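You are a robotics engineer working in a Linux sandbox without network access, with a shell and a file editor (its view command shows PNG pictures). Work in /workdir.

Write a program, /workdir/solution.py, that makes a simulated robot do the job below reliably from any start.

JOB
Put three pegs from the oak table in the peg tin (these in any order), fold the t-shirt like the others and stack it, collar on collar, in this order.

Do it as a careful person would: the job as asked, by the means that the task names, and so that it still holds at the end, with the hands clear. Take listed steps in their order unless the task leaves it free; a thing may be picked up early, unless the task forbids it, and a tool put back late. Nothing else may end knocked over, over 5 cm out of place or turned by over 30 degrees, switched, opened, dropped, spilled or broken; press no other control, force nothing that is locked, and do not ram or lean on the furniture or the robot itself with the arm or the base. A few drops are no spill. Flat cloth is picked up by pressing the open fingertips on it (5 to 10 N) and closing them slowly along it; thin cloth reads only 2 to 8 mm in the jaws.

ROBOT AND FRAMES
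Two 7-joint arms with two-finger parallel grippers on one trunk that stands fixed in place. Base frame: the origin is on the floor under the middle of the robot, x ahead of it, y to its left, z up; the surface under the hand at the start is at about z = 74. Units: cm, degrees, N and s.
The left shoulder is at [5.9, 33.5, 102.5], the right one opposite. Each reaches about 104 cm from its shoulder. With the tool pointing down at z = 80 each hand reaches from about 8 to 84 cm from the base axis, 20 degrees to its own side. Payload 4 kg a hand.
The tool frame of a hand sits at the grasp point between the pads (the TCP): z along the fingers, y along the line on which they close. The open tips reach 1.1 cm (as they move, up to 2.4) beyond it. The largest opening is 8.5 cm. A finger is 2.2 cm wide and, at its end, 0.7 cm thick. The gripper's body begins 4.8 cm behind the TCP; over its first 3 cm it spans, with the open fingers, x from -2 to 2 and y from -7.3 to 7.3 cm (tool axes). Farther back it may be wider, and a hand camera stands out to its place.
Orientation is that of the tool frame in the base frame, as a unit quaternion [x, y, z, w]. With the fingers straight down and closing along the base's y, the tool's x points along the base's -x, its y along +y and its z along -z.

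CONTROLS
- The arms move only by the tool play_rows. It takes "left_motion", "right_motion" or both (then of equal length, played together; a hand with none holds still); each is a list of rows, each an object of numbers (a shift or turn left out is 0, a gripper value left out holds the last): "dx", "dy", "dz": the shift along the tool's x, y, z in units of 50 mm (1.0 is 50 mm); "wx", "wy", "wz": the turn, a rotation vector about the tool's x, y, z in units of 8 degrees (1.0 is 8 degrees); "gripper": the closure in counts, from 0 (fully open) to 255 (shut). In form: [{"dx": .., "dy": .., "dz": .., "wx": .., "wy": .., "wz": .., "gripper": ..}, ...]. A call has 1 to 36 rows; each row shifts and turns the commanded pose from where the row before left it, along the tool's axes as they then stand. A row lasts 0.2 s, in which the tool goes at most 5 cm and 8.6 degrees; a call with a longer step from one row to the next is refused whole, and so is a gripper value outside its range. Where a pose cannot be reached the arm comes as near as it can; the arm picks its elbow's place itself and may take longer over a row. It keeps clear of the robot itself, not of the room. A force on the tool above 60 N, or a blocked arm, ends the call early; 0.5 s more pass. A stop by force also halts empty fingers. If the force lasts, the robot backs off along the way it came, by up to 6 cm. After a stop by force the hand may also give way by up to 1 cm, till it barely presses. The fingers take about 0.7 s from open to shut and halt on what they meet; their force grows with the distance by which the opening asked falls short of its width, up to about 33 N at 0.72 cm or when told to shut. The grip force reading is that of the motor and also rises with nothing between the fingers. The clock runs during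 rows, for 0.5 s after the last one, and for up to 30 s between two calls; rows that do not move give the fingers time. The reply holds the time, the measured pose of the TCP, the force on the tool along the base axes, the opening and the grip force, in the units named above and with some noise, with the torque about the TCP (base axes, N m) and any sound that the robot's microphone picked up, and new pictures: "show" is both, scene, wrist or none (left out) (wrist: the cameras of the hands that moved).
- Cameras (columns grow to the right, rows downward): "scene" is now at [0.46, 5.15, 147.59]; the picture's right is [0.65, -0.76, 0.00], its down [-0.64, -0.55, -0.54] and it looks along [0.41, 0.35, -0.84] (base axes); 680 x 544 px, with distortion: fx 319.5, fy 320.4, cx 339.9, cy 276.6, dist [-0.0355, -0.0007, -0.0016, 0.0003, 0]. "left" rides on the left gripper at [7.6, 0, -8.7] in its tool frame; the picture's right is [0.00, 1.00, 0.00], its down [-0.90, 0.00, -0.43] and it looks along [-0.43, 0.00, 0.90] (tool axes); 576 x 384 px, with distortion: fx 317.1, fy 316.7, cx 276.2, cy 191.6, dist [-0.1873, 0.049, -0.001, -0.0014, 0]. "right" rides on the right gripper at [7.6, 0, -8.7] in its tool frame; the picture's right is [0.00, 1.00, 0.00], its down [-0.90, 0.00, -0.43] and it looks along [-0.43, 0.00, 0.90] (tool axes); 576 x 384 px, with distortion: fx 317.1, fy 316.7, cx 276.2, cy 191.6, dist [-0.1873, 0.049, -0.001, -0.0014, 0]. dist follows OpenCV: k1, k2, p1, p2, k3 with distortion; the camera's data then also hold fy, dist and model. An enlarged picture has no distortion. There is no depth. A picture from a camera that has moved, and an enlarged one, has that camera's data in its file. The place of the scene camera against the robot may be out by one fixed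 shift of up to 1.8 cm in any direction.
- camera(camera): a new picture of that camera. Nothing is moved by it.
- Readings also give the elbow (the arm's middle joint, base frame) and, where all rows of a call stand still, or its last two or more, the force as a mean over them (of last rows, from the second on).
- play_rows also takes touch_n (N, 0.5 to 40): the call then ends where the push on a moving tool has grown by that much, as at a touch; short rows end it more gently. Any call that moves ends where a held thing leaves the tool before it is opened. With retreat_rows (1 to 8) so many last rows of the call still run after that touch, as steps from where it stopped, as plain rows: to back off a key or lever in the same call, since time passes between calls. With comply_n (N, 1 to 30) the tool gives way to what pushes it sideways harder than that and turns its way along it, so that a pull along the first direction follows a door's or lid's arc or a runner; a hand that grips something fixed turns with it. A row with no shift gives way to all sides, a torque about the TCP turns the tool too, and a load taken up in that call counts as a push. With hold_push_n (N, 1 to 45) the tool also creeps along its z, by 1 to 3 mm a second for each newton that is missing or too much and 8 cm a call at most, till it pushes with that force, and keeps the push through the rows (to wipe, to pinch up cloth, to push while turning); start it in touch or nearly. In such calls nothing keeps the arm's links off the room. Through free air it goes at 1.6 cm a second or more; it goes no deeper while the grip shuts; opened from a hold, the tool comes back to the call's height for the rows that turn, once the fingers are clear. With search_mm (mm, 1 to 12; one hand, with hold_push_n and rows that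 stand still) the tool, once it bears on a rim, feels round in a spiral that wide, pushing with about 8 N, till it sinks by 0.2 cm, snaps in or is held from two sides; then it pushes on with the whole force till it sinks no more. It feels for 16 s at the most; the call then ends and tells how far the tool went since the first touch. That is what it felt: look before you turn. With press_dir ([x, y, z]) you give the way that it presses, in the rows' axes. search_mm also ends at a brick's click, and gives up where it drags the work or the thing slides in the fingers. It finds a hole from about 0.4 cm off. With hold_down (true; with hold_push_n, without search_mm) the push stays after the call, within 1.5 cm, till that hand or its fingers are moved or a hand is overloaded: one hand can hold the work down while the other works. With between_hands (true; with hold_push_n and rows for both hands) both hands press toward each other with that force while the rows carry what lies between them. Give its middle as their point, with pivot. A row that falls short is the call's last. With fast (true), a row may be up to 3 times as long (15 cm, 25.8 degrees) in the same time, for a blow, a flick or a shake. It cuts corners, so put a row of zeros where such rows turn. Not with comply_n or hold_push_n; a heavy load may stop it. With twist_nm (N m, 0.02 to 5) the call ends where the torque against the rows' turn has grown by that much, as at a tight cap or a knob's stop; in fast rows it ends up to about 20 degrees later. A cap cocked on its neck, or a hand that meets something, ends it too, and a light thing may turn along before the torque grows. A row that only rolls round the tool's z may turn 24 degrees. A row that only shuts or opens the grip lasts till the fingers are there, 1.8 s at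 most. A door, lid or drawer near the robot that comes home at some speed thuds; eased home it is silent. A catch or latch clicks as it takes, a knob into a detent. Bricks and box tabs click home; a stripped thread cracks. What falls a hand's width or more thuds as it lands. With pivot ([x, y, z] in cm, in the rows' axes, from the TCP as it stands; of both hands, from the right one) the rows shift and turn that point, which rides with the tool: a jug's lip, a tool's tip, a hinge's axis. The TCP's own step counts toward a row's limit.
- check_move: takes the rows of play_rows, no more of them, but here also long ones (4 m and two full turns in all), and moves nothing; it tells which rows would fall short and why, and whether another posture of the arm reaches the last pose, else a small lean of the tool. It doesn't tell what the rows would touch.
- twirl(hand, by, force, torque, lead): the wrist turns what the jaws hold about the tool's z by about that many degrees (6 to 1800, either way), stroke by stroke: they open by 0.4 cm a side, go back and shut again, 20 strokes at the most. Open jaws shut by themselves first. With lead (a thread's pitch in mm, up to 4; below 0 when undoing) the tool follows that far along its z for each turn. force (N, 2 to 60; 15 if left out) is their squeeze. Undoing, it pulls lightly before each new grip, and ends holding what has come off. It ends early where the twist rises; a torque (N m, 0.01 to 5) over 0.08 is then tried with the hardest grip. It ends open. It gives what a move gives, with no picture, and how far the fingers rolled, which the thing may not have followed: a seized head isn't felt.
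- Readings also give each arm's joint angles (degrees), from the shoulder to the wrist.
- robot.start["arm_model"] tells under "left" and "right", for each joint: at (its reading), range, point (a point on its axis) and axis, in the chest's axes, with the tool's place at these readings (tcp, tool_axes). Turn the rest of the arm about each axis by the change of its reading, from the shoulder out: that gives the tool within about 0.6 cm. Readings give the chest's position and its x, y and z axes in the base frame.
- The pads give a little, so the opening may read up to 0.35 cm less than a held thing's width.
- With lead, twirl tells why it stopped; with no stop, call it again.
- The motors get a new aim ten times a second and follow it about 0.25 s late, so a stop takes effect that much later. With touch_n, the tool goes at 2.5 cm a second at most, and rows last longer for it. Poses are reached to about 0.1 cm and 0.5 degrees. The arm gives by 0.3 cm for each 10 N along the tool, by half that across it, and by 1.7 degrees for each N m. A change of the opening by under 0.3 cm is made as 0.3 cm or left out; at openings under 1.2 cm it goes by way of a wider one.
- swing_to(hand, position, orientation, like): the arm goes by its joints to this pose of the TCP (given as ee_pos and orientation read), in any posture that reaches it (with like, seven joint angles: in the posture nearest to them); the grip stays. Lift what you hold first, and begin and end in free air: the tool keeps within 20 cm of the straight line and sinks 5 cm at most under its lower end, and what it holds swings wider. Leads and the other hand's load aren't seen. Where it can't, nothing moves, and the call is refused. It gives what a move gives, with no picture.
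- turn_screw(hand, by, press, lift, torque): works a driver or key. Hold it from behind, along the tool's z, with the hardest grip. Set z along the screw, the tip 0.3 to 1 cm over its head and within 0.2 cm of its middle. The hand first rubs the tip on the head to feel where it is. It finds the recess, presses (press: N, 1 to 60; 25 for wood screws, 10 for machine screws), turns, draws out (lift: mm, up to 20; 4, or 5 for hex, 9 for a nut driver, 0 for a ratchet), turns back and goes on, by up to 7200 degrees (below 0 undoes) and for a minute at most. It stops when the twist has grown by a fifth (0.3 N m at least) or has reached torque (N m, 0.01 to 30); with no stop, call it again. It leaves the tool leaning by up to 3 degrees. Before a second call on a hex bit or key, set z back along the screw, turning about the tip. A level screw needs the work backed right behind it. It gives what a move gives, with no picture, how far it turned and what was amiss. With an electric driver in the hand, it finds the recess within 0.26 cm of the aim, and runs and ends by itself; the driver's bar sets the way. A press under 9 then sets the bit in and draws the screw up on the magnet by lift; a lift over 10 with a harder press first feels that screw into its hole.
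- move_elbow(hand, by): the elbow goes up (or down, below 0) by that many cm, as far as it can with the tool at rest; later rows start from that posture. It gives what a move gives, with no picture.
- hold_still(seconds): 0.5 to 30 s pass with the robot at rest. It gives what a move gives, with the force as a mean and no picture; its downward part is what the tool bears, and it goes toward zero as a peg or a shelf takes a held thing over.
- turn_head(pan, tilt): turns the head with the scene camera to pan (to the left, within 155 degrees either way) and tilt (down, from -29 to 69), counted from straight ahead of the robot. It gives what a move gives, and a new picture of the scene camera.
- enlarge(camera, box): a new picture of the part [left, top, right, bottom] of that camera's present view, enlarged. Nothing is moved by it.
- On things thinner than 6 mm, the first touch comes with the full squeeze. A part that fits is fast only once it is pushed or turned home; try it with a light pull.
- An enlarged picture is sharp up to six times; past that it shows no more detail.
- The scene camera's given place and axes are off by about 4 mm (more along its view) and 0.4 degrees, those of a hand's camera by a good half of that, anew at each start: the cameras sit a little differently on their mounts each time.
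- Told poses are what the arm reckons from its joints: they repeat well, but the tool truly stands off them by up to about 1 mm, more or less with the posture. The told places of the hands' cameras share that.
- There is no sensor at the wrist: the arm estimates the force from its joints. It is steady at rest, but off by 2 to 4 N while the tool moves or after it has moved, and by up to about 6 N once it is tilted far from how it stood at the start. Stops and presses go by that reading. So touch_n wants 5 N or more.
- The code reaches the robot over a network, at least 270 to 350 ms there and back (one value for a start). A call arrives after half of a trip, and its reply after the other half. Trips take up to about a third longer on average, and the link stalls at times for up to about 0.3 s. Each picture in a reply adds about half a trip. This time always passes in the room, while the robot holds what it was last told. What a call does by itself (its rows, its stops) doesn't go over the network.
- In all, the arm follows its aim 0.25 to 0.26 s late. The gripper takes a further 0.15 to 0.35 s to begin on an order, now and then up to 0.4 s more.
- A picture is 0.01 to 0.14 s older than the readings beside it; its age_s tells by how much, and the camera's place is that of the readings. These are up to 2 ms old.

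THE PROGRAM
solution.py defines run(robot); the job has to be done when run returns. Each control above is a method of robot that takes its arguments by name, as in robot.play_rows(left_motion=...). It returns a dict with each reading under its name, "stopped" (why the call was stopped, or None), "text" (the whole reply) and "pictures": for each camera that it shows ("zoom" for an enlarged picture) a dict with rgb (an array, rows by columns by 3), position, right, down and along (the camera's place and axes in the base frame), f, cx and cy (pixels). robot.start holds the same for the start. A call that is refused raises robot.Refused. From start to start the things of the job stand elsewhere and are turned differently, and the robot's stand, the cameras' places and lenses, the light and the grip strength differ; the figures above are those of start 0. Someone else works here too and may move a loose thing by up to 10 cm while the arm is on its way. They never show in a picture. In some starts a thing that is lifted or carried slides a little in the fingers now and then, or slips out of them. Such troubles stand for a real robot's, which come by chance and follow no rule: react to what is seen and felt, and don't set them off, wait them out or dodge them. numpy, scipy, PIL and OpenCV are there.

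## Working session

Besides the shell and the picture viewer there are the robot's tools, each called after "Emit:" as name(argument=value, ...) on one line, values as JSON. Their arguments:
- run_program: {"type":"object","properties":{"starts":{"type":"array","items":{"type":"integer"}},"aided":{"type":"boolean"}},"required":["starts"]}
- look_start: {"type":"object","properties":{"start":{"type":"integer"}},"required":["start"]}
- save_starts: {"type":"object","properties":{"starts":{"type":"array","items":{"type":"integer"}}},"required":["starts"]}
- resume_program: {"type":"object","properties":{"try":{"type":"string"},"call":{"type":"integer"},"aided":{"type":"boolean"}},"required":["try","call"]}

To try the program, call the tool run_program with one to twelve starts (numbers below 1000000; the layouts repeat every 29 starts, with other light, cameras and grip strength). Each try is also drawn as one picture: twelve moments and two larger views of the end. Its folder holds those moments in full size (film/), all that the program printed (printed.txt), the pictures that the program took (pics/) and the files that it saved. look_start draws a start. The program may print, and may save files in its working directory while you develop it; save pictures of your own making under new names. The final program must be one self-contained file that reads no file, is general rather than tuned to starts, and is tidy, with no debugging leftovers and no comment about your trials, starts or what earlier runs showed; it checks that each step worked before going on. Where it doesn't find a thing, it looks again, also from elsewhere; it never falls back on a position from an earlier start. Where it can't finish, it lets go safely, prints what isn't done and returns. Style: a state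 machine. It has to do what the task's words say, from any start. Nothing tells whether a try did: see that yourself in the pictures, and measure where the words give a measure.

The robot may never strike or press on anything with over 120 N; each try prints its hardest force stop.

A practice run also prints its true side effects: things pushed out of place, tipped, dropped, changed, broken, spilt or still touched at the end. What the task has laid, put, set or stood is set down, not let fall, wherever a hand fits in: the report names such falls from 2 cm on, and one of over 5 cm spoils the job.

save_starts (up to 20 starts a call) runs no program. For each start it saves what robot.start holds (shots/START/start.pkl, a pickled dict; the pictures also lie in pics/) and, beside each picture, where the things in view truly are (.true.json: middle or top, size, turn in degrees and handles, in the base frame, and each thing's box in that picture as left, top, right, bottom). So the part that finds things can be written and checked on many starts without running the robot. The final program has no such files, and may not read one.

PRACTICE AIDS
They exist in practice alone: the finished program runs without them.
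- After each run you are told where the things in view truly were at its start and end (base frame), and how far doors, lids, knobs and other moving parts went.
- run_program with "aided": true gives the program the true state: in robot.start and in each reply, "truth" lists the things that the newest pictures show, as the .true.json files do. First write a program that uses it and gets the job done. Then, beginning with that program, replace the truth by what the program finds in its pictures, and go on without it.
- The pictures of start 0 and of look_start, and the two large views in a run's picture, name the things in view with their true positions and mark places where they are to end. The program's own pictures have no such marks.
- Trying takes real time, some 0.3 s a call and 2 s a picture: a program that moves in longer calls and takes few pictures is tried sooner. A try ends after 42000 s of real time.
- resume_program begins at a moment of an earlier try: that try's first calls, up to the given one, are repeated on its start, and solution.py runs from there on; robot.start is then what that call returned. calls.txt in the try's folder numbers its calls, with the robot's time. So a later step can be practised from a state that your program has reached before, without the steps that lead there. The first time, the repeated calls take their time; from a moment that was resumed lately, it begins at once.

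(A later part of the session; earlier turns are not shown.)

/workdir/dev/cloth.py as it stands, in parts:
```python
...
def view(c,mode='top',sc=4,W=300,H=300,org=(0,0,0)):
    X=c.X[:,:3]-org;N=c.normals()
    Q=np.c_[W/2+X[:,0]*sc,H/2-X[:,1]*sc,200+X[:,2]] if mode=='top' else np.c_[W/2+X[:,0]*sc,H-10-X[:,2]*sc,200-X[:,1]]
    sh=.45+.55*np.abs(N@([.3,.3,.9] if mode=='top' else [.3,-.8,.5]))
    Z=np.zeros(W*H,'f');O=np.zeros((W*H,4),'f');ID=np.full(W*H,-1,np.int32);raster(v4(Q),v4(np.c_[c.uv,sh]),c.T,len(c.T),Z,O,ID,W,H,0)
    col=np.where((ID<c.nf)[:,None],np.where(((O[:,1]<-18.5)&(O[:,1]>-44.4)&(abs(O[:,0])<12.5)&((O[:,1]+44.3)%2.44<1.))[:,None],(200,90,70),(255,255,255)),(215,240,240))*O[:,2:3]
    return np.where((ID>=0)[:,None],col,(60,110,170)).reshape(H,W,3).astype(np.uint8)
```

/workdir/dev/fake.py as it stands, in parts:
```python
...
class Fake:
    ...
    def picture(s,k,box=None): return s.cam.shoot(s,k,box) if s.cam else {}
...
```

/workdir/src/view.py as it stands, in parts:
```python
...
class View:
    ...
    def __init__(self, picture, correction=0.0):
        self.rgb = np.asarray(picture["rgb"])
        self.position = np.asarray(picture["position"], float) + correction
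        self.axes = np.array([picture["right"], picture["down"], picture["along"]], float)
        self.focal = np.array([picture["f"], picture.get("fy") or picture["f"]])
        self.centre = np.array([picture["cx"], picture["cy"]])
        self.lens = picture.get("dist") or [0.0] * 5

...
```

```bash
cd /workdir && python - <<'E'
s=open('src/view.py').read()
s=s.replace('''self.lens = picture.get("dist") or [0.0] * 5''','''self.lens = np.zeros(5) if picture.get("dist") is None else picture["dist"]''')
open('src/view.py','w').write(s)
E
export OMP_NUM_THREADS=1 OPENBLAS_NUM_THREADS=1; python dev/t_tip.py; ls -la tmp/a.png tmp/b.png; cat dev/fake.py; cat dev/cloth.py; cat dev/rec1.py; cat dev/kin.py
```

```text
-rw-r--r-- 1 agent agent 1296616 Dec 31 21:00 tmp/a.png
-rw-r--r-- 1 agent agent 2714740 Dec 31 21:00 tmp/b.png
"""Offline stand-in for the robot, with the cloth model."""
import sys,os,pickle,json,glob,numpy as np,cv2
sys.path.insert(0,'/workdir/dev')
from scipy.spatial.transform import Rotation as Rot
import cloth as CL
from lay import things
HANDS=('left','right')
def rotv(v): return cv2.Rodrigues(np.asarray(v,float))[0]
def logm(R): return cv2.Rodrigues(R)[0].ravel()
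class Kin:
    def __init__(s,m):
        P=np.array(m['point']+[m['tcp']],float)+[0,0,102.48];A=np.array(m['axis'],float);A/=np.linalg.norm(A,axis=1)[:,None];T=np.array(m['tool_axes']).T
        for j in range(7):
            R=rotv(A[j]*np.radians(-m['at'][j]));P[j+1:]=(P[j+1:]-P[j])@R.T+P[j];A[j+1:]=A[j+1:]@R.T;T=R@T
        s.P,s.A,s.T=P,A,Rot.from_matrix(T).as_matrix();s.lim=np.array(m['range'],float);s.q=np.array(m['at'],float);s.upd()
    def fk(s,q):
        P=s.P.copy();A=s.A.copy();T=s.T
        for j in range(7):
            R=rotv(A[j]*np.radians(q[j]));P[j+1:]=(P[j+1:]-P[j])@R.T+P[j];A[j+1:]=A[j+1:]@R.T;T=R@T
        return P,A,T
    def upd(s): s.pts,_,s.R=s.fk(s.q);s.p=s.pts[7]
    def ik(s,p,R,q):
        for it in range(40):
            P,A,T=s.fk(q);e=np.r_[p-P[7],30*logm(R@T.T)]
            if np.linalg.norm(e)<.02: break
            J=np.vstack([np.cross(A,P[7]-P[:7]).T,30*A.T]);w=np.ones(7)
            for k in range(2):
                dq=np.degrees(w*(J.T@np.linalg.solve((J*w)@J.T+.5*np.eye(6),e)));bad=(q+dq>s.lim[:,1]-2)|(q+dq<s.lim[:,0]+2)
                if not bad.any(): break
                w[bad]=.001
            q=np.clip(q+dq*min(1,15/(np.abs(dq).max()+1e-9)),s.lim[:,0]+2,s.lim[:,1]-2)
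        return q,np.linalg.norm(e)
    def balls(s,w):
        P=s.pts;L=[]
        for a,b,r in((P[1],P[3],5),(P[3],P[5],4.6),(P[5],s.p-s.R[:,2]*10,4.5)): L+=[(*(a+(b-a)*t),r) for t in np.linspace(0,1,9)]
        for y in(-1,1): L+=[(*(s.p+s.R@[0,y*(w*.33+2.6),-4]),2),(*(s.p+s.R@[0,y*(w*.5+.5),0]),1.1),(*(s.p+s.R@[0,y*2,-8]),3)]
        return np.array(L+[(*(s.p+s.R@[7.6,0,-10.5]),2.8)])
TABLES={0:(21,77),1:(28,31),2:(22,28),3:(29,73),4:(27,52),5:(21,77),6:(33,68),7:(21.5,50),8:(32,51),9:(22,37),10:(31,70),11:(31,51),12:(23,46),13:(21,51.5),14:(20,52.5),15:(26,51),16:(23.5,48),17:(26.5,51),18:(23,59),19:(21.5,48),20:(22.5,53),21:(21.5,52.5),22:(34,57),23:(36,72),24:(22,54),25:(22,43),26:(21,77),27:(26,60),28:(33,62)}
HIDDEN={10:dict(pile=((73,-14),-95)),18:dict(tin=((74.8,41.7),35)),23:dict(pile=((68,-14),-93),tin=((52.5,17),100)),27:dict(pile=((66,-17),-68),tin=((41,-11),110))}
def ext(w): return np.interp(w,[0,4.5,6.5,8.5],[2.4,2.2,1.8,1.1])
def make_ball(c,rs):
    idx=np.where(np.linalg.norm(c.uv-[rs.uniform(-10,10),rs.uniform(-38,-22)],axis=1)<1.6)[0];c.X[:,2]=.1+c.par['th']*(1-c.side)/2;c.X[:,0]*=-1
    for d,T in(((0,0,46),1.6),((0,0,0),.8),((rs.randn(),rs.randn(),-34),1.6)):
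        for i in range(int(T/.05)): c.step(.05,idx,c.X[idx,:3]+np.array(d)/int(T/.05))
    for i in range(24): c.step(.05)
class Fake:
    class Refused(Exception): pass
    def __init__(s,start,seed=0,state=None,**par):
        s.rs=rs=np.random.RandomState(start*1000+seed);L=start%29;s.base=pickle.load(open(f'/workdir/shots/{L}/start.pkl','rb'))
        cwd=os.getcwd();os.chdir('/workdir');T=things(L);os.chdir(cwd);g=lambda n:[t for t in T if t['name']==n];hid=HIDDEN.get(L,{})
        s.arm={h:Kin(s.base['arm_model'][h]) for h in HANDS};s.w={h:8.5 for h in HANDS};s.aim=dict(s.w);s.held={h:None for h in HANDS};s.peg={h:None for h in HANDS};s.F={h:np.zeros(3) for h in HANDS}
        s.pile=hid.get('pile') or (g('folded white t-shirt')[0]['centre'][:2],g('folded white t-shirt')[0]['yaw'])
        s.tin=hid.get('tin') or (g('peg tin')[0]['centre'][:2],g('peg tin')[0]['yaw'])
        s.pegs=[dict(p=np.array(t['centre'],float),R=rotv([0,0,np.radians(t['yaw'])])) for t in g('peg')]
        x,y=TABLES[L];s.table=(x,x+72,y-100,y);s.head=list(s.base['head pan, tilt'])
        s.c=c=CL.Cloth(**par);sh=g('white t-shirt')[0]
        if state is None:
            B=np.load('/workdir/dev/balls.npy');c.X[:]=B[(start+seed*7)%len(B)];m=c.X[:,:2].mean(0);d=c.X[c.keys[3],:2]-m;e=np.array(sh['own_corners'][3][:2])-sh['centre'][:2];a=np.arctan2(e[1],e[0])-np.arctan2(d[1],d[0])
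            c.X[:,:2]=(c.X[:,:2]-m)@rotv([0,0,a])[:2,:2].T+sh['centre'][:2]
        else: state(s)
        c.V[:]=0;c.O[:]=c.X;s.setboxes();s.t=0;s.active=0;s.awake=0;s.notes=[];s.film=[];s.sm={h:(s.arm[h].p.copy(),s.arm[h].R.copy()) for h in HANDS};s.lastfilm=-9;s.cam=None;s.calls=0
        s.start=dict(s.base);s.start.update(s.reply())
    def setboxes(s):
        t=s.table;s.boxes=[(((t[0]+t[1])/2,(t[2]+t[3])/2,-1.5),(36,50,1.5),0),((*s.pile[0],2.05),(10.75,12.2,2.05),np.radians(s.pile[1])),((*s.tin[0],2.25),(7.5,5,2.25),np.radians(s.tin[1])),((-10,0,-1.5),(22,50,1.5),0)]
        s.c.boxes(s.boxes)
    def note(s,x):
        if not s.notes or s.notes[-1][1][:14]!=x[:14]: s.notes.append((round(s.t,1),x))
    def X(s): return s.c.X[:,:3]+[0,0,74]
    def truth(s):
        X=s.X();r=lambda a:np.round(a,1).astype(float).round(1).tolist()
        return [dict(name='white t-shirt',centre=r(X.mean(0)),own_corners=r(X[s.c.keys[:4]]),neck=r(X[s.c.keys[4]]),lies_open=0,top_z=r(X[:,2].max())),dict(name='dolly tin',top=[*s.tin[0],74.4],yaw=s.tin[1]),dict(name='peg tin',centre=[*s.tin[0],76.2],yaw=s.tin[1]),
          dict(name='folded white t-shirt',centre=[*s.pile[0],77.1],yaw=s.pile[1])]+[dict(name='peg',centre=r(p['p']),yaw=float(np.degrees(np.arctan2(p['R'][1,0],p['R'][0,0])))) for p in s.pegs]
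    def reply(s,stopped=None,text='',cams=()):
        r=dict(stopped=stopped,text=text,t=round(s.t,1),truth=s.truth(),pictures={k:s.picture(k) for k in cams});r['head pan, tilt']=list(s.head);s.calls+=1
        for h,a in s.arm.items():
            o=s.w[h]
            r.update({h+'_ee_pos':a.p.round(2).tolist(),h+'_orientation':Rot.from_matrix(a.R).as_quat().round(3).tolist(),h+'_contact_force':(s.F[h]+s.rs.randn(3)*.7).round(1).tolist(),h+'_opening':round(o,2),h+'_joint angles':a.q.round(1).tolist(),h+'_elbow':a.pts[3].tolist()})
        return r
    def picture(s,k,box=None): return s.cam.shoot(s,k,box) if s.cam else {}
    def floor(s,p):
        z=-1e3
        for j,(c,sz,a) in enumerate(s.boxes[:3]):
            l=(p[:2]-c[:2])@rotv([0,0,a])[:2,:2]
            if (np.abs(l)<sz[:2]).all(): z=max(z,74.4 if j==2 and (np.abs(l)<np.array(sz[:2])-.3).all() else 74+c[2]+sz[2])
        return z
    def contact(s,h):
        """Depth of the deepest fingertip corner under what bears it."""
        a=s.arm[h];w=s.w[h];pen=-9
        if a.p[2]>84: return pen
        for y in(-1,1):
            for x in(-.8,.8):
                for o in(0.,.7):
                    p=a.p+a.R@[x,y*(w/2+o),ext(w)];z=s.floor(p)
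                    if s.held[h] is None and x>0 and o==0: lay=min(.9,.06*(np.linalg.norm(s.c.X[:,:2]-p[:2],axis=1)<1.4).sum())
                    elif s.held[h] is not None: lay=.1
                    elif x<0 and o==0: lay=0
                    pen=max(pen,z+lay-p[2])
        if s.peg[h] is not None:
            q=s.peg[h][0]
            for e in(-4.8,4.8): p=q['p']+q['R'][:,0]*e;pen=max(pen,s.floor(p)+.8-p[2])
        return pen
    def fingers(s,h,dt):
        a=s.arm[h];c=s.c;w0=s.w[h];aim=s.aim[h];tip=a.p+a.R[:,2]*ext(w0)
        if aim<w0-.01:
            if s.peg[h] is None and s.held[h] is None and aim<1.5:
                for q in s.pegs:
                    l=(q['p']-a.p)@a.R
                    if abs(l[0])<4.5 and abs(l[1])<w0/2 and -1<l[2]<2.4 and abs(q['R'][:,0]@a.R[:,1])<.5:
                        l[1]=0;x=a.R.T@q['R'][:,0];x[1]=0;x/=np.linalg.norm(x);s.peg[h]=(q,l,np.column_stack([x,[0,1,0],np.cross(x,[0,1,0])]))
            if s.held[h] is None and s.peg[h] is None and w0>2:
                l=(s.X()-tip)@a.R;near=(np.abs(l[:,1])<w0/2+.1)&(np.abs(l[:,0])<1.3)&(l[:,2]>-3.5)&(l[:,2]<(1.6 if s.contact(h)>-.3 else .2))
                if near.sum()>=1 and (np.abs(l[near,1]).max()>w0/2-1.6):
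                    i=np.where(near)[0];l0=l[i];l1=l0.copy();l1[:,1]*=.12;l1[:,2]=np.minimum(l0[:,2],0)*.5-.25-np.maximum(w0/2-np.abs(l0[:,1])-.3,0)*.9
                    s.held[h]=dict(i=i,l0=l0,l1=l1,w0=w0,min=min(.9,.15+.03*len(i)));s.awake=1.2
            lo=1.6 if s.peg[h] is not None else s.held[h]['min'] if s.held[h] else 0
            s.w[h]=max(aim,lo,w0-12*dt)
        elif aim>w0+.01:
            s.w[h]=min(aim,w0+12*dt)
            if s.held[h] and s.w[h]>1.3: s.held[h]=None
            if s.peg[h] is not None and s.w[h]>1.8:
                q=s.peg[h][0];z=s.floor(q['p'])+.8
                if q['p'][2]-z>1.5: s.note(f'peg fell {q["p"][2]-z:.1f}')
                q['p'][2]=z;q['R']=rotv([0,0,np.arctan2(q['R'][1,0],q['R'][0,0])]);s.peg[h]=None
        if s.peg[h] is not None: q,l,R=s.peg[h];q['p']=a.p+a.R@l;q['R']=a.R@R
    def tick(s,dt):
        for _ in range(max(1,round(dt/.05))):
            s.t+=.05;idx=[];to=[]
            for h,a in s.arm.items():
                s.fingers(h,.05);p,R=s.sm[h];p=p+(a.p-p)*.33;R=R@rotv(logm(R.T@a.R)*.33);s.sm[h]=(p,R);H=s.held[h]
                if H:
                    f=np.clip((H['w0']-s.w[h])/(H['w0']-H['min']),0,1);idx.append(H['i']);to.append(p+(H['l0']+(H['l1']-H['l0'])*f+[0,0,ext(s.w[h])])@R.T-[0,0,74]);s.awake=1.2
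            if s.awake>0:
                s.awake-=.05;s.active+=.05
                s.c.step(.05,*((np.concatenate(idx),np.vstack(to)) if idx else ()))
                if s.awake<=0: s.c.V[:]=0
                if s.c.hit[2]>200: s.note('cloth on tin')
                s.c.hit[:]=0
                if s.active-s.lastfilm>=s.filmdt or s.awake<=0: s.lastfilm=s.active;s.snap()
    filmdt=1e9
    def snap(s):
        im=CL.view(s.c,org=(55,(s.table[2]+s.table[3])/2,0),sc=2.6,W=220,H=280);yc=(s.table[2]+s.table[3])/2
        px=lambda p:(int(110+(p[0]-55)*2.6),int(140-(p[1]-yc)*2.6))
        for c,sz,a in s.boxes[:3]: cv2.polylines(im,[np.array([px(c[:2]+rotv([0,0,a])[:2,:2]@(np.array(k)*sz[:2])) for k in((1,1),(1,-1),(-1,-1),(-1,1))])],True,(0,0,0))
        for k,i in enumerate(s.c.keys): cv2.putText(im,'1234n'[k],px(s.c.X[i]),0,.4,(0,0,255),1)
        for h,a in s.arm.items(): cv2.circle(im,px(a.p),3,(0,200,0),-1)
        im=np.ascontiguousarray(np.rot90(im));cv2.putText(im,f'{s.t:.0f}',(2,12),0,.4,(0,255,255));s.film.append(im)
    def forces(s):
        for h in HANDS: s.F[h]=np.array([0,0,max(0,s.contact(h))*33.])
        if all(s.held.values()):
            i,j=[s.held[h]['i'] for h in HANDS];c=s.c;over=np.linalg.norm(c.X[i,None,:3]-c.X[j,:3],axis=2)-np.linalg.norm(c.uv[i,None]-c.uv[j],axis=2)
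            f=max(0,over.max()+.5)*2.5;u=s.arm['right'].p-s.arm['left'].p;u/=np.linalg.norm(u);s.F['left']+=u*f;s.F['right']-=u*f
            if f>14: s.note(f'overstretch {f:.0f}')
    def clash(s):
        A,B=[s.arm[h].balls(s.w[h]) for h in HANDS];gap=(np.linalg.norm(A[:,None,:3]-B[:,:3],axis=2)-A[:,3:]-B[:,3]).min()
        for b in np.vstack([A[18:],B[18:]]):
            if b[2]<86 and b[3]>1.5:
                for j,(c,sz,a) in enumerate(s.boxes[:3]):
                    l=np.abs((b[:3]-c-[0,0,74])@rotv([0,0,a]))-sz
                    if np.linalg.norm(np.maximum(l,0))<b[3]: s.note(f'body hits box{j}')
        return gap
    def play_rows(s,left_motion=None,right_motion=None,show=None,touch_n=None,fast=False,hold_push_n=None,press_dir=None):
        M={h:m for h,m in zip(HANDS,(left_motion,right_motion)) if m};n=len(next(iter(M.values())));k=3 if fast else 1
        if n>36 or any(len(m)!=n for m in M.values()): raise s.Refused('rows')
        D={h:np.array([[r.get(x,0) for x in('dx','dy','dz','wx','wy','wz')] for r in m])*[5,5,5,8,8,8] for h,m in M.items()}
        for d in D.values():
            if np.linalg.norm(d[:,:3],axis=1).max()>5*k or np.linalg.norm(d[:,3:],axis=1).max()>8.6*k: raise s.Refused(f'step too long {np.linalg.norm(d[:,:3],axis=1).max()} {np.linalg.norm(d[:,3:],axis=1).max()}')
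        s.tick(.2);cmd={h:(s.arm[h].p.copy(),s.arm[h].R.copy()) for h in M};s.forces();F0={h:s.F[h].copy() for h in M};stop=None;text=''
        for i in range(n):
            m=2 if not touch_n else max(2,int(np.ceil(max(np.linalg.norm(d[i,:3]) for d in D.values())/.25)))
            for h in M:
                if 'gripper' in M[h][i]:
                    if not 0<=M[h][i]['gripper']<=255: raise s.Refused('gripper')
                    s.aim[h]=8.5*(1-M[h][i]['gripper']/255)
            if all(not d[i].any() for d in D.values()) and any('gripper' in M[h][i] for h in M): m=7
            for j in range(1,m+1):
                for h in M:
                    p,R=cmd[h];a=s.arm[h]
                    if hold_push_n: p[2]-=np.clip((hold_push_n/33-s.contact(h))*.6,-.16,.16)
                    a.q,e=a.ik(p+R@D[h][i,:3]*j/m,R@rotv(np.radians(D[h][i,3:])*j/m),a.q);a.upd()
                    if e>.5: text=f'{h} hand out of reach row {i} q={a.q.round()} p={a.p.round()}'
                if s.clash()<1: text='hand out of reach: would meet the other arm'
                s.tick(.1);s.forces()
                if touch_n and any(np.linalg.norm(s.F[h]-F0[h])>touch_n for h in M): stop='touch'
                if any(np.linalg.norm(s.F[h])>60 for h in M): stop='force';s.note('FORCE STOP')
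                if stop: break
            if text: s.note(text)
            if stop or text: break
            cmd={h:(p+R@D[h][i,:3],R@rotv(np.radians(D[h][i,3:]))) for h,(p,R) in cmd.items()}
        s.tick(.8);s.forces()
        return s.reply(stop,text,{'both':['scene',*M],'scene':['scene'],'wrist':list(M)}.get(show,()))
    def swing_to(s,hand,position,orientation,like=None):
        a=s.arm[hand];q,e=a.ik(np.array(position),Rot.from_quat(orientation).as_matrix(),np.array(like,float))
        if e>.3: raise s.Refused('swing')
        a.q=q;a.upd();s.sm[hand]=(a.p.copy(),a.R.copy());s.tick(1.5);s.t+=6;return s.reply()
    def turn_head(s,pan,tilt): s.head=[pan,tilt];s.tick(1.5);return s.reply(cams=['scene'])
    def hold_still(s,seconds): s.tick(seconds+.4);return s.reply()
    def camera(s,camera): s.tick(.5);return s.reply(cams=[camera])
    def enlarge(s,camera,box): s.tick(.5);r=s.reply();r['pictures']={'zoom':s.picture(camera,box)};return r
def sheet(ims,cols):
    ims=list(ims)+[ims[0]*0]*(-len(ims)%cols);return np.vstack([np.hstack(ims[i:i+cols]) for i in range(0,len(ims),cols)])
"""Offline two-layer t-shirt model (XPBD) and a z-buffer."""
import numpy as np,cv2
from scipy.spatial import Delaunay
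from jit import Kernel
@Kernel
def broad(X:'V',n:'i',T:'I',nt:'i',head:'I',nxt:'I',C:'I',S:'F',cap:'i',rad:'f',Wt:'F',U:'V',th:'f',O:'V'):
    for i in range(32768): head[i]=-1
    for i in range(n):
        p=X[i]*0.5
        k=(floor(p.x)&31)+(floor(p.y)&31)*32+(floor(p.z)&31)*1024
        nxt[i]=head[k];head[k]=i
    m=0
    for t in range(nt):
        ia=T[t*3];ib=T[t*3+1];ic=T[t*3+2];a=X[ia];b=X[ib];c=X[ic]
        lo=(min(a,min(b,c))-rad)*0.5;hi=(max(a,max(b,c))+rad)*0.5
        e1=b-a;e2=c-a;nn=cross(e1,e2);A=sqrt(dot(nn,nn))+0.000001;nn=nn/A
        gv=cross(e2,nn)/A;gw=cross(nn,e1)/A;tol=-0.6*rad;fx=Wt[ia]+Wt[ib]+Wt[ic]
        x0=floor(lo.x);x1=min(floor(hi.x),x0+6)+1;y0=floor(lo.y);y1=min(floor(hi.y),y0+6)+1;z0=floor(lo.z);z1=min(floor(hi.z),z0+6)+1
        for z in range(z0,z1):
            for y in range(y0,y1):
                for x in range(x0,x1):
                    i=head[(x&31)+(y&31)*32+(z&31)*1024]
                    while i>=0:
                        d=X[i]-a;h=dot(d,nn)
                        if abs(h)<rad:
                            v=dot(d,gv);w=dot(d,gw)
                            if min(min(v,w),1.0-v-w)>tol and i!=ia and i!=ib and i!=ic and m<cap:
                                if Wt[i]>0.0 or fx>2.5:
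                                    q=U[i]-(U[ia]+U[ib]+U[ic])*0.33333
                                    if dot(q,q)>3.0 or abs(q.z)>0.1:
                                        C[m*2]=i;C[m*2+1]=t
                                        d=O[i]-O[ia];g=dot(d,cross(O[ib]-O[ia],O[ic]-O[ia]))
                                        if abs(h)>0.4*th: g=h
                                        S[m]=1.0
                                        if g<0.0: S[m]=-1.0
                                        m+=1
                        i=nxt[i]
    return m
@Kernel
def substeps(X:'V',P:'V',Vv:'V',Wt:'F',D:'V',n:'i',E:'I',L:'F',ne:'i',B:'I',K:'V',KA:'F',nb:'i',T:'I',nt:'i',G:'V',C:'I',S:'F',nc:'i',BX:'V',nbx:'i',ns:'i',h:'f',th:'f',mu:'f',mus:'f',drag:'f',visc:'f',N:'V',nd:'f',hit:'I',cs:'f',cz:'f'):
    gr=vec(0.0,0.0,-981.0)*h
    for s in range(ns):
        for i in range(n):
            x=X[i];P[i]=x
            if Wt[i]>0.0:
                v=Vv[i]*(1.0-drag*h)+gr;q=dot(v,N[i]);v=v-N[i]*q*min(0.5,h*nd*(abs(q)+20.0));X[i]=x+v*h
            else: X[i]=x+D[i]
        for e in range(nb):
            i0=B[e*4];i1=B[e*4+1];i2=B[e*4+2];i3=B[e*4+3];k=K[e]
            c=(X[i0]*k.x+X[i1]*k.y+X[i2]*k.z+X[i3]*k.w)*KA[e]
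            X[i0]-=c*k.x*Wt[i0];X[i1]-=c*k.y*Wt[i1];X[i2]-=c*k.z*Wt[i2];X[i3]-=c*k.w*Wt[i3]
        for e in range(ne):
            i0=E[e*2];i1=E[e*2+1];w0=Wt[i0];w1=Wt[i1];a=X[i0];b=X[i1];d=b-a
            q=1.0-L[e]/sqrt(dot(d,d)+0.000001)
            q=max(q,q*cs)
            c=(d*q+(d-P[i1]+P[i0])*visc)/(w0+w1+0.0001)
            X[i0]=a+c*w0;X[i1]=b-c*w1
        if s&1==0:
            for t in range(nt):
                a=X[T[t*3]];e1=X[T[t*3+1]]-a;e2=X[T[t*3+2]]-a;nn=cross(e1,e2);A=1.0/(sqrt(dot(nn,nn))+0.000001);nn=nn*A
                G[t*3]=nn;G[t*3+1]=cross(e2,nn)*A;G[t*3+2]=cross(nn,e1)*A
        for j in range(nc):
            i=C[j*2];t=C[j*2+1]*3;ia=T[t];d=X[i]-X[ia];nn=G[t]*S[j];pen=th-dot(d,nn)
            if pen>0.0:
                bv=dot(d,G[t+1]);bw=dot(d,G[t+2]);bu=1.0-bv-bw
                if min(min(bv,bw),bu)>-0.06:
                    ib=T[t+1];ic=T[t+2];pen=min(pen,max(cz,0.012-0.0016*X[i].z))
                    r=X[i]-P[i]-(X[ia]-P[ia])*bu-(X[ib]-P[ib])*bv-(X[ic]-P[ic])*bw
                    r=r-nn*dot(r,nn);fr=mus*max(0.05,min(1.0,2.0-0.2*X[i].z))
                    c=(nn*pen-r*min(1.0,fr*pen/sqrt(dot(r,r)+0.000000000001)))/(Wt[i]+Wt[ia]*bu*bu+Wt[ib]*bv*bv+Wt[ic]*bw*bw+0.05)
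                    X[i]+=c*Wt[i];X[ia]-=c*bu*Wt[ia];X[ib]-=c*bv*Wt[ib];X[ic]-=c*bw*Wt[ic]
        for i in range(n):
            x=X[i]
            if Wt[i]>0.0:
                for j in range(nbx):
                    d=x-BX[j*3];sz=BX[j*3+1];pz=sz.z-abs(d.z)
                    if pz>0.0:
                        ax=BX[j*3+2];lx=dot(d,ax);ay=vec(-ax.y,ax.x,0.0);ly=dot(d,ay);px=sz.x-abs(lx);py=sz.y-abs(ly)
                        if px>0.0 and py>0.0:
                            hit[j]+=1;nn=vec(0.0,0.0,1.0);pen=pz
                            if j==0:
                                if px<pen: pen=px;nn=ax*(lx/abs(lx))
                                if py<pen: pen=py;nn=ay*(ly/abs(ly))
                                if d.z<0.0 and pen==pz: nn=-nn
                            else:
                                pen=sz.z-d.z
                                if px<pen: pen=px;nn=ax*(lx/abs(lx))
                                if py<pen: pen=py;nn=ay*(ly/abs(ly))
                            pen=min(pen,0.1);r=x-P[i];r=r-nn*dot(r,nn)
                            x=x+nn*pen-r*min(1.0,mu*pen/sqrt(dot(r,r)+0.000000000001))
                X[i]=x
            v=(x-P[i])/h;Vv[i]=v*min(1.0,250.0/sqrt(dot(v,v)+0.000001))
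    return 0
@Kernel
def raster(Q:'V',A:'V',T:'I',nt:'i',Z:'F',O:'V',ID:'I',W:'i',H:'i',base:'i'):
    for t in range(nt):
        a=Q[T[t*3]];b=Q[T[t*3+1]];c=Q[T[t*3+2]];lo=min(a,min(b,c));hi=max(a,max(b,c))
        if lo.z<=0.0: continue
        e1=b-a;e2=c-a;ar=e1.x*e2.y-e1.y*e2.x
        if abs(ar)<0.000001: continue
        for y in range(max(0,floor(lo.y)),min(H,floor(hi.y)+2)):
            for x in range(max(0,floor(lo.x)),min(W,floor(hi.x)+2)):
                dx=float(x)-a.x;dy=float(y)-a.y;v=(dx*e2.y-dy*e2.x)/ar;w=(e1.x*dy-e1.y*dx)/ar;u=1.0-v-w
                if min(u,min(v,w))>=-0.0001:
                    z=a.z*u+b.z*v+c.z*w;k=y*W+x
                    if z>Z[k]:
                        Z[k]=z;O[k]=A[T[t*3]]*u+A[T[t*3+1]]*v+A[T[t*3+2]]*w;ID[k]=base+t
    return 0
# right half of the outline, from the neck's middle to the hem's middle; 1 = the edge from this point on is sewn
HALF=[((0,-2),0),((5.5,0),1),((6.8,-1.9),1),((15.5,-5.8),1),((26.5,-12),0),((21.3,-21),1),((17.3,-20.2),1),((17.4,-49.5),0),((0,-49.5),0)]
PAR=dict(h=1/1600,th=.24,mu=.7,mus=.8,drag=1.5,visc=.05,bend=.003,nd=.05,step=1.4,cs=.2,cz=.003)
def v4(a): return np.ascontiguousarray(np.pad(np.asarray(a,np.float32),((0,0),(0,4-np.shape(a)[1]))))
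class Cloth:
    def __init__(s,half=None,**par):
        s.par=p=dict(PAR,**par);st=p['step'];half=half or HALF
        ring=half[:-1]+[((-half[i][0][0],half[i][0][1]),half[i-1][1]) for i in range(len(half)-1,0,-1)]
        s.poly=poly=np.array([r[0] for r in ring],np.float32);pts=[];sew=[];key=[]
        for i,(a,sw) in enumerate(ring):
            a=np.array(a,float);b=poly[(i+1)%len(ring)];n=max(1,round(np.linalg.norm(b-a)/st));key.append(len(pts))
            for j in range(n): pts.append(a+(b-a)*j/n);sew.append(sw or (j==0 and ring[i-1][1]))
        for r,y in enumerate(np.arange(poly[:,1].min()+st*.866,0,st*.866)):
            for x in (np.arange(-30,31)+.5*(r%2))*st:
                if cv2.pointPolygonTest(poly,(float(x),float(y)),True)>.55*st: pts.append((x,y));sew.append(0)
        pts=np.array(pts,float);sew=np.array(sew,bool);T=Delaunay(pts).simplices
        e1,e2=pts[T[:,1]]-pts[T[:,0]],pts[T[:,2]]-pts[T[:,0]];ar=e1[:,0]*e2[:,1]-e1[:,1]*e2[:,0]
        T=T[(np.abs(ar)>.05)&np.array([cv2.pointPolygonTest(poly,tuple(map(float,c)),False)>0 for c in pts[T].mean(1)])]
        n=len(pts);back=np.arange(n);back[~sew]=n+np.arange((~sew).sum())
        s.uv=np.vstack([pts,pts[~sew]]);s.side=np.r_[np.where(sew,0,1),-np.ones((~sew).sum())];s.n=len(s.uv)
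        s.nf=len(T);s.T=np.ascontiguousarray(np.vstack([T,back[T][:,::-1]]),np.int32)
        i3=int(np.argmax(poly[:,0]));ih=len(half)-2
        s.keys=[key[len(ring)-ih],key[ih],key[len(ring)-i3],key[i3],key[0]]
        s.keys[0],s.keys[1]=s.keys[1],s.keys[0];s.keys[2],s.keys[3]=s.keys[2],s.keys[3]
        ed={}
        for t,tri in enumerate(s.T):
            for j in range(3): ed.setdefault(tuple(sorted((tri[j],tri[(j+1)%3]))),[]).append((tri[(j+2)%3],t<s.nf))
        rs=np.random.RandomState(0);E=np.array(list(ed),np.int32);s.E=np.ascontiguousarray(E[rs.permutation(len(E))]);s.L=np.linalg.norm(s.uv[s.E[:,0]]-s.uv[s.E[:,1]],axis=1).astype('f')
        B=[];K=[]
        for (a,b),o in ed.items():
            for f in (True,False):
                q=[v for v,ff in o if ff==f]
                if len(q)==2:
                    ids=[a,b]+q;k=np.linalg.svd(np.vstack([s.uv[ids].T,np.ones(4)]))[2][-1];B.append(ids);K.append(k)
        o=rs.permutation(len(B));s.B=np.ascontiguousarray(np.array(B,np.int32)[o]);s.K=np.ascontiguousarray(np.array(K,'f')[o]);s.KA=np.full(len(B),p['bend']/(1+p['bend']),'f')
        s.U=v4(np.c_[s.uv,s.side*.2]);s.X=v4(np.c_[s.uv,.1+p['th']*(s.side+1)/2]);s.P=s.X.copy();s.O=s.X.copy();s.V=s.X*0;s.D=s.X*0;s.N=s.X*0;s.W=np.ones(s.n,'f')
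        s.head=np.zeros(32768,np.int32);s.nxt=np.zeros(s.n,np.int32);s.C=np.zeros(120000,np.int32);s.S=np.zeros(60000,'f');s.G=np.zeros((len(s.T)*3,4),'f');s.hit=np.zeros(8,np.int32)
        s.boxes([((0,0,-1.5),(200,200,1.5),0)])
    def boxes(s,L): s.BX=v4([v for c,z,a in L for v in (c,np.add(z,.1),(np.cos(a),np.sin(a),0))])
    def normals(s):
        X=s.X[:,:3];f=np.cross(X[s.T[:,1]]-X[s.T[:,0]],X[s.T[:,2]]-X[s.T[:,0]]);f[s.nf:]*=-1
        N=np.stack([np.bincount(s.T.ravel(),np.repeat(f[:,k],3),s.n) for k in range(3)],1);return N/(np.linalg.norm(N,axis=1)[:,None]+1e-9)
    def step(s,dt,idx=None,to=None):
        p=s.par;k=8;m=max(1,round(dt/p['h']/k));s.W[:]=1;s.N[:,:3]=s.normals()
        if idx is not None and len(idx): s.W[idx]=0;s.D[idx,:3]=(to-s.X[idx,:3])/(m*k)
        for _ in range(m):
            s.nc=broad(s.X,s.n,s.T,len(s.T),s.head,s.nxt,s.C,s.S,60000,p['th']+.3,s.W,s.U,p['th'],s.O);s.O[:]=s.X
            substeps(s.X,s.P,s.V,s.W,s.D,s.n,s.E,s.L,len(s.E),s.B,s.K,s.KA,len(s.B),s.T,len(s.T),s.G,s.C,s.S,s.nc,s.BX,len(s.BX)//3,k,p['h'],p['th'],p['mu'],p['mus'],p['drag'],p['visc'],s.N,p['nd'],s.hit,p['cs'],p['cz'])
def view(c,mode='top',sc=4,W=300,H=300,org=(0,0,0)):
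    X=c.X[:,:3]-org;N=c.normals()
    Q=np.c_[W/2+X[:,0]*sc,H/2-X[:,1]*sc,200+X[:,2]] if mode=='top' else np.c_[W/2+X[:,0]*sc,H-10-X[:,2]*sc,200-X[:,1]]
    sh=.45+.55*np.abs(N@([.3,.3,.9] if mode=='top' else [.3,-.8,.5]))
    Z=np.zeros(W*H,'f');O=np.zeros((W*H,4),'f');ID=np.full(W*H,-1,np.int32);raster(v4(Q),v4(np.c_[c.uv,sh]),c.T,len(c.T),Z,O,ID,W,H,0)
    col=np.where((ID<c.nf)[:,None],np.where(((O[:,1]<-18.5)&(O[:,1]>-44.4)&(abs(O[:,0])<12.5)&((O[:,1]+44.3)%2.44<1.))[:,None],(200,90,70),(255,255,255)),(215,240,240))*O[:,2:3]
    return np.where((ID>=0)[:,None],col,(60,110,170)).reshape(H,W,3).astype(np.uint8)
from kin import *
from multiprocessing import Pool
def run(o):
    r=Rig(**o.get("par",{}));a=o.get("a",10.5);S,Hm=-5.6,-48
    cl=o.get('cl',0)
    tp=o.get("tp",0);r.pinch([(-a+tp,S),(-a,Hm)],[cl,cl]);H=o.get('H1',18)
    # first side: flap to -x
    both=lambda x,z,z2=None:[(x+tp,S+.7,z),(x,Hm-.7,z if z2 is None else z2)]
    r.move(both(-a+H*.9,H));r.wait(.3);r.move(both(-a+H*.9-4,H-2));r.move(both(-a-o.get('d1',2)+2,2.5));r.move(both(-a-o.get('d1',2),.8));r.release();r.snap()
    e=r.c.X[abs(r.c.uv[:,1]+35)<5,0].min();x=e+2*a-.3;H=o.get('H2',16.5);H2=o.get('H2h',H)
    r.pinch([(x-tp,S),(x,Hm)],[cl,cl]);f=lambda t,dz=0,dx=0:[(x-tp-H*.95*t+dx,S+.7,H*t+dz),(x-H2*.95*t+dx,Hm-.7,H2*t+dz)]
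    r.move(f(1));r.wait(.3);r.move(f(.85,0,1));r.move(f(.1,.8,o.get('d2',0)));r.move(f(0,.8,o.get('d2',0)-.3));r.release();r.snap();r.snap(under=True)
    m=abs(r.c.uv[:,1]+25)<4;x0,x1=r.c.X[m,0].min(),r.c.X[m,0].max();y=r.c.X[:,1].max()-25.3;ins=o.get('ins',1.8)
    r.pinch([(x0+ins,y),(x1-ins,y)],[90-o.get('c3',0),90-o.get('c3',0)],w=o.get('w3',4.5));g=lambda y,z:[(x0+ins-.3,y,z),(x1-ins+.3,y,z)]
    r.move(g(y,28));r.move(g(y+14,28));r.wait(.6);r.snap(side='x');r.snap(side='y');r.move(g(y+10,23));r.move(g(y-12,3));r.move(g(y-14,1.5));r.release();r.snap();r.snap(under=True)
    X=r.c.X;print(o,np.ptp(X[:,:3],axis=0).round(1),flush=True);return r.ims
if __name__=='__main__':
    O=eval(sys.argv[1]);cv2.imwrite('tmp/a.png',sheet(Pool(2).map(run,O)))
"""Cloth with free-floating pinches, for trying recipes."""
import sys;sys.path.insert(0,'/workdir/dev')
import cloth as CL,numpy as np,cv2
V=lambda *a:np.array(a,float)
class Rig:
    def __init__(s,**par):
        s.c=CL.Cloth(**par);s.H=[];s.ims=[];s.wait(.3)
    def wait(s,T):
        for i in range(int(T/.05+.5)): s.go()
    def go(s):
        if s.H: s.c.step(.05,np.concatenate([h['i'] for h in s.H]),np.vstack([h['p']+(h['l0']+(h['l1']-h['l0'])*h['f'])@h['R'].T for h in s.H]))
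        else: s.c.step(.05)
    @staticmethod
    def R(a): a=np.radians(a);return np.array([[np.sin(a),np.cos(a),0],[-np.cos(a),np.sin(a),0],[0,0,1]])
    def pinch(s,P,closing,w=4,z=0):
        for p,a in zip(P,closing):
            p=V(*p,z+.3);R=s.R(a);l=(s.c.X[:,:3]-p)@R;i=np.where((abs(l[:,1])<w/2+.1)&(abs(l[:,0])<1.2)&(l[:,2]<4)&(l[:,2]>-1))[0];l0=l[i];l1=l0.copy();l1[:,1]*=.14
            z0=np.minimum(l0[:,2],1.2)*.5
            l1[:,2]=z0+.1+np.maximum(w/2-abs(l0[:,1])-.3,0)*.9;l1[:,1]+=np.clip(l0[:,1],-.6,.6)*z0*.5
            s.H.append(dict(i=i,l0=l0,l1=l1,p=p,R=R,a=a,f=0))
        for f in np.linspace(0,1,14):
            for h in s.H: h['f']=f
            s.go()
    def move(s,P,v=23,turn=0):
        P=[V(*p) for p in P];p0=[h['p'] for h in s.H];a0=[h['a'] for h in s.H];n=max(3,int(max(np.linalg.norm(a-b) for a,b in zip(P,p0))/v/.05))
        for k in range(1,n+1):
            for h,a,b,t in zip(s.H,p0,P,a0): h['p']=a+(b-a)*k/n;h['a']=t+turn*k/n;h['R']=s.R(h['a'])
            s.go()
    def release(s): s.wait(.3);s.H=[];s.wait(1.2)
    def snap(s,under=False,side=None,org=(0,-25,0)):
        c=s.c;X=c.X.copy()
        if side=='x': c.X[:,0],c.X[:,1]=X[:,1]-org[1],-X[:,0]+org[0];im=CL.view(c,'side',4,260,260)
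        elif side: im=CL.view(c,'side',4,260,260,org)
        else:
            if under: c.X[:,2]*=-1
            im=CL.view(c,'top',4,260,260,org)
        c.X[:]=X;s.ims.append(im)
def sheet(rows):
    n=max(map(len,rows));return np.vstack([np.hstack(r+[r[0]*0]*(n-len(r))) for r in rows])
```

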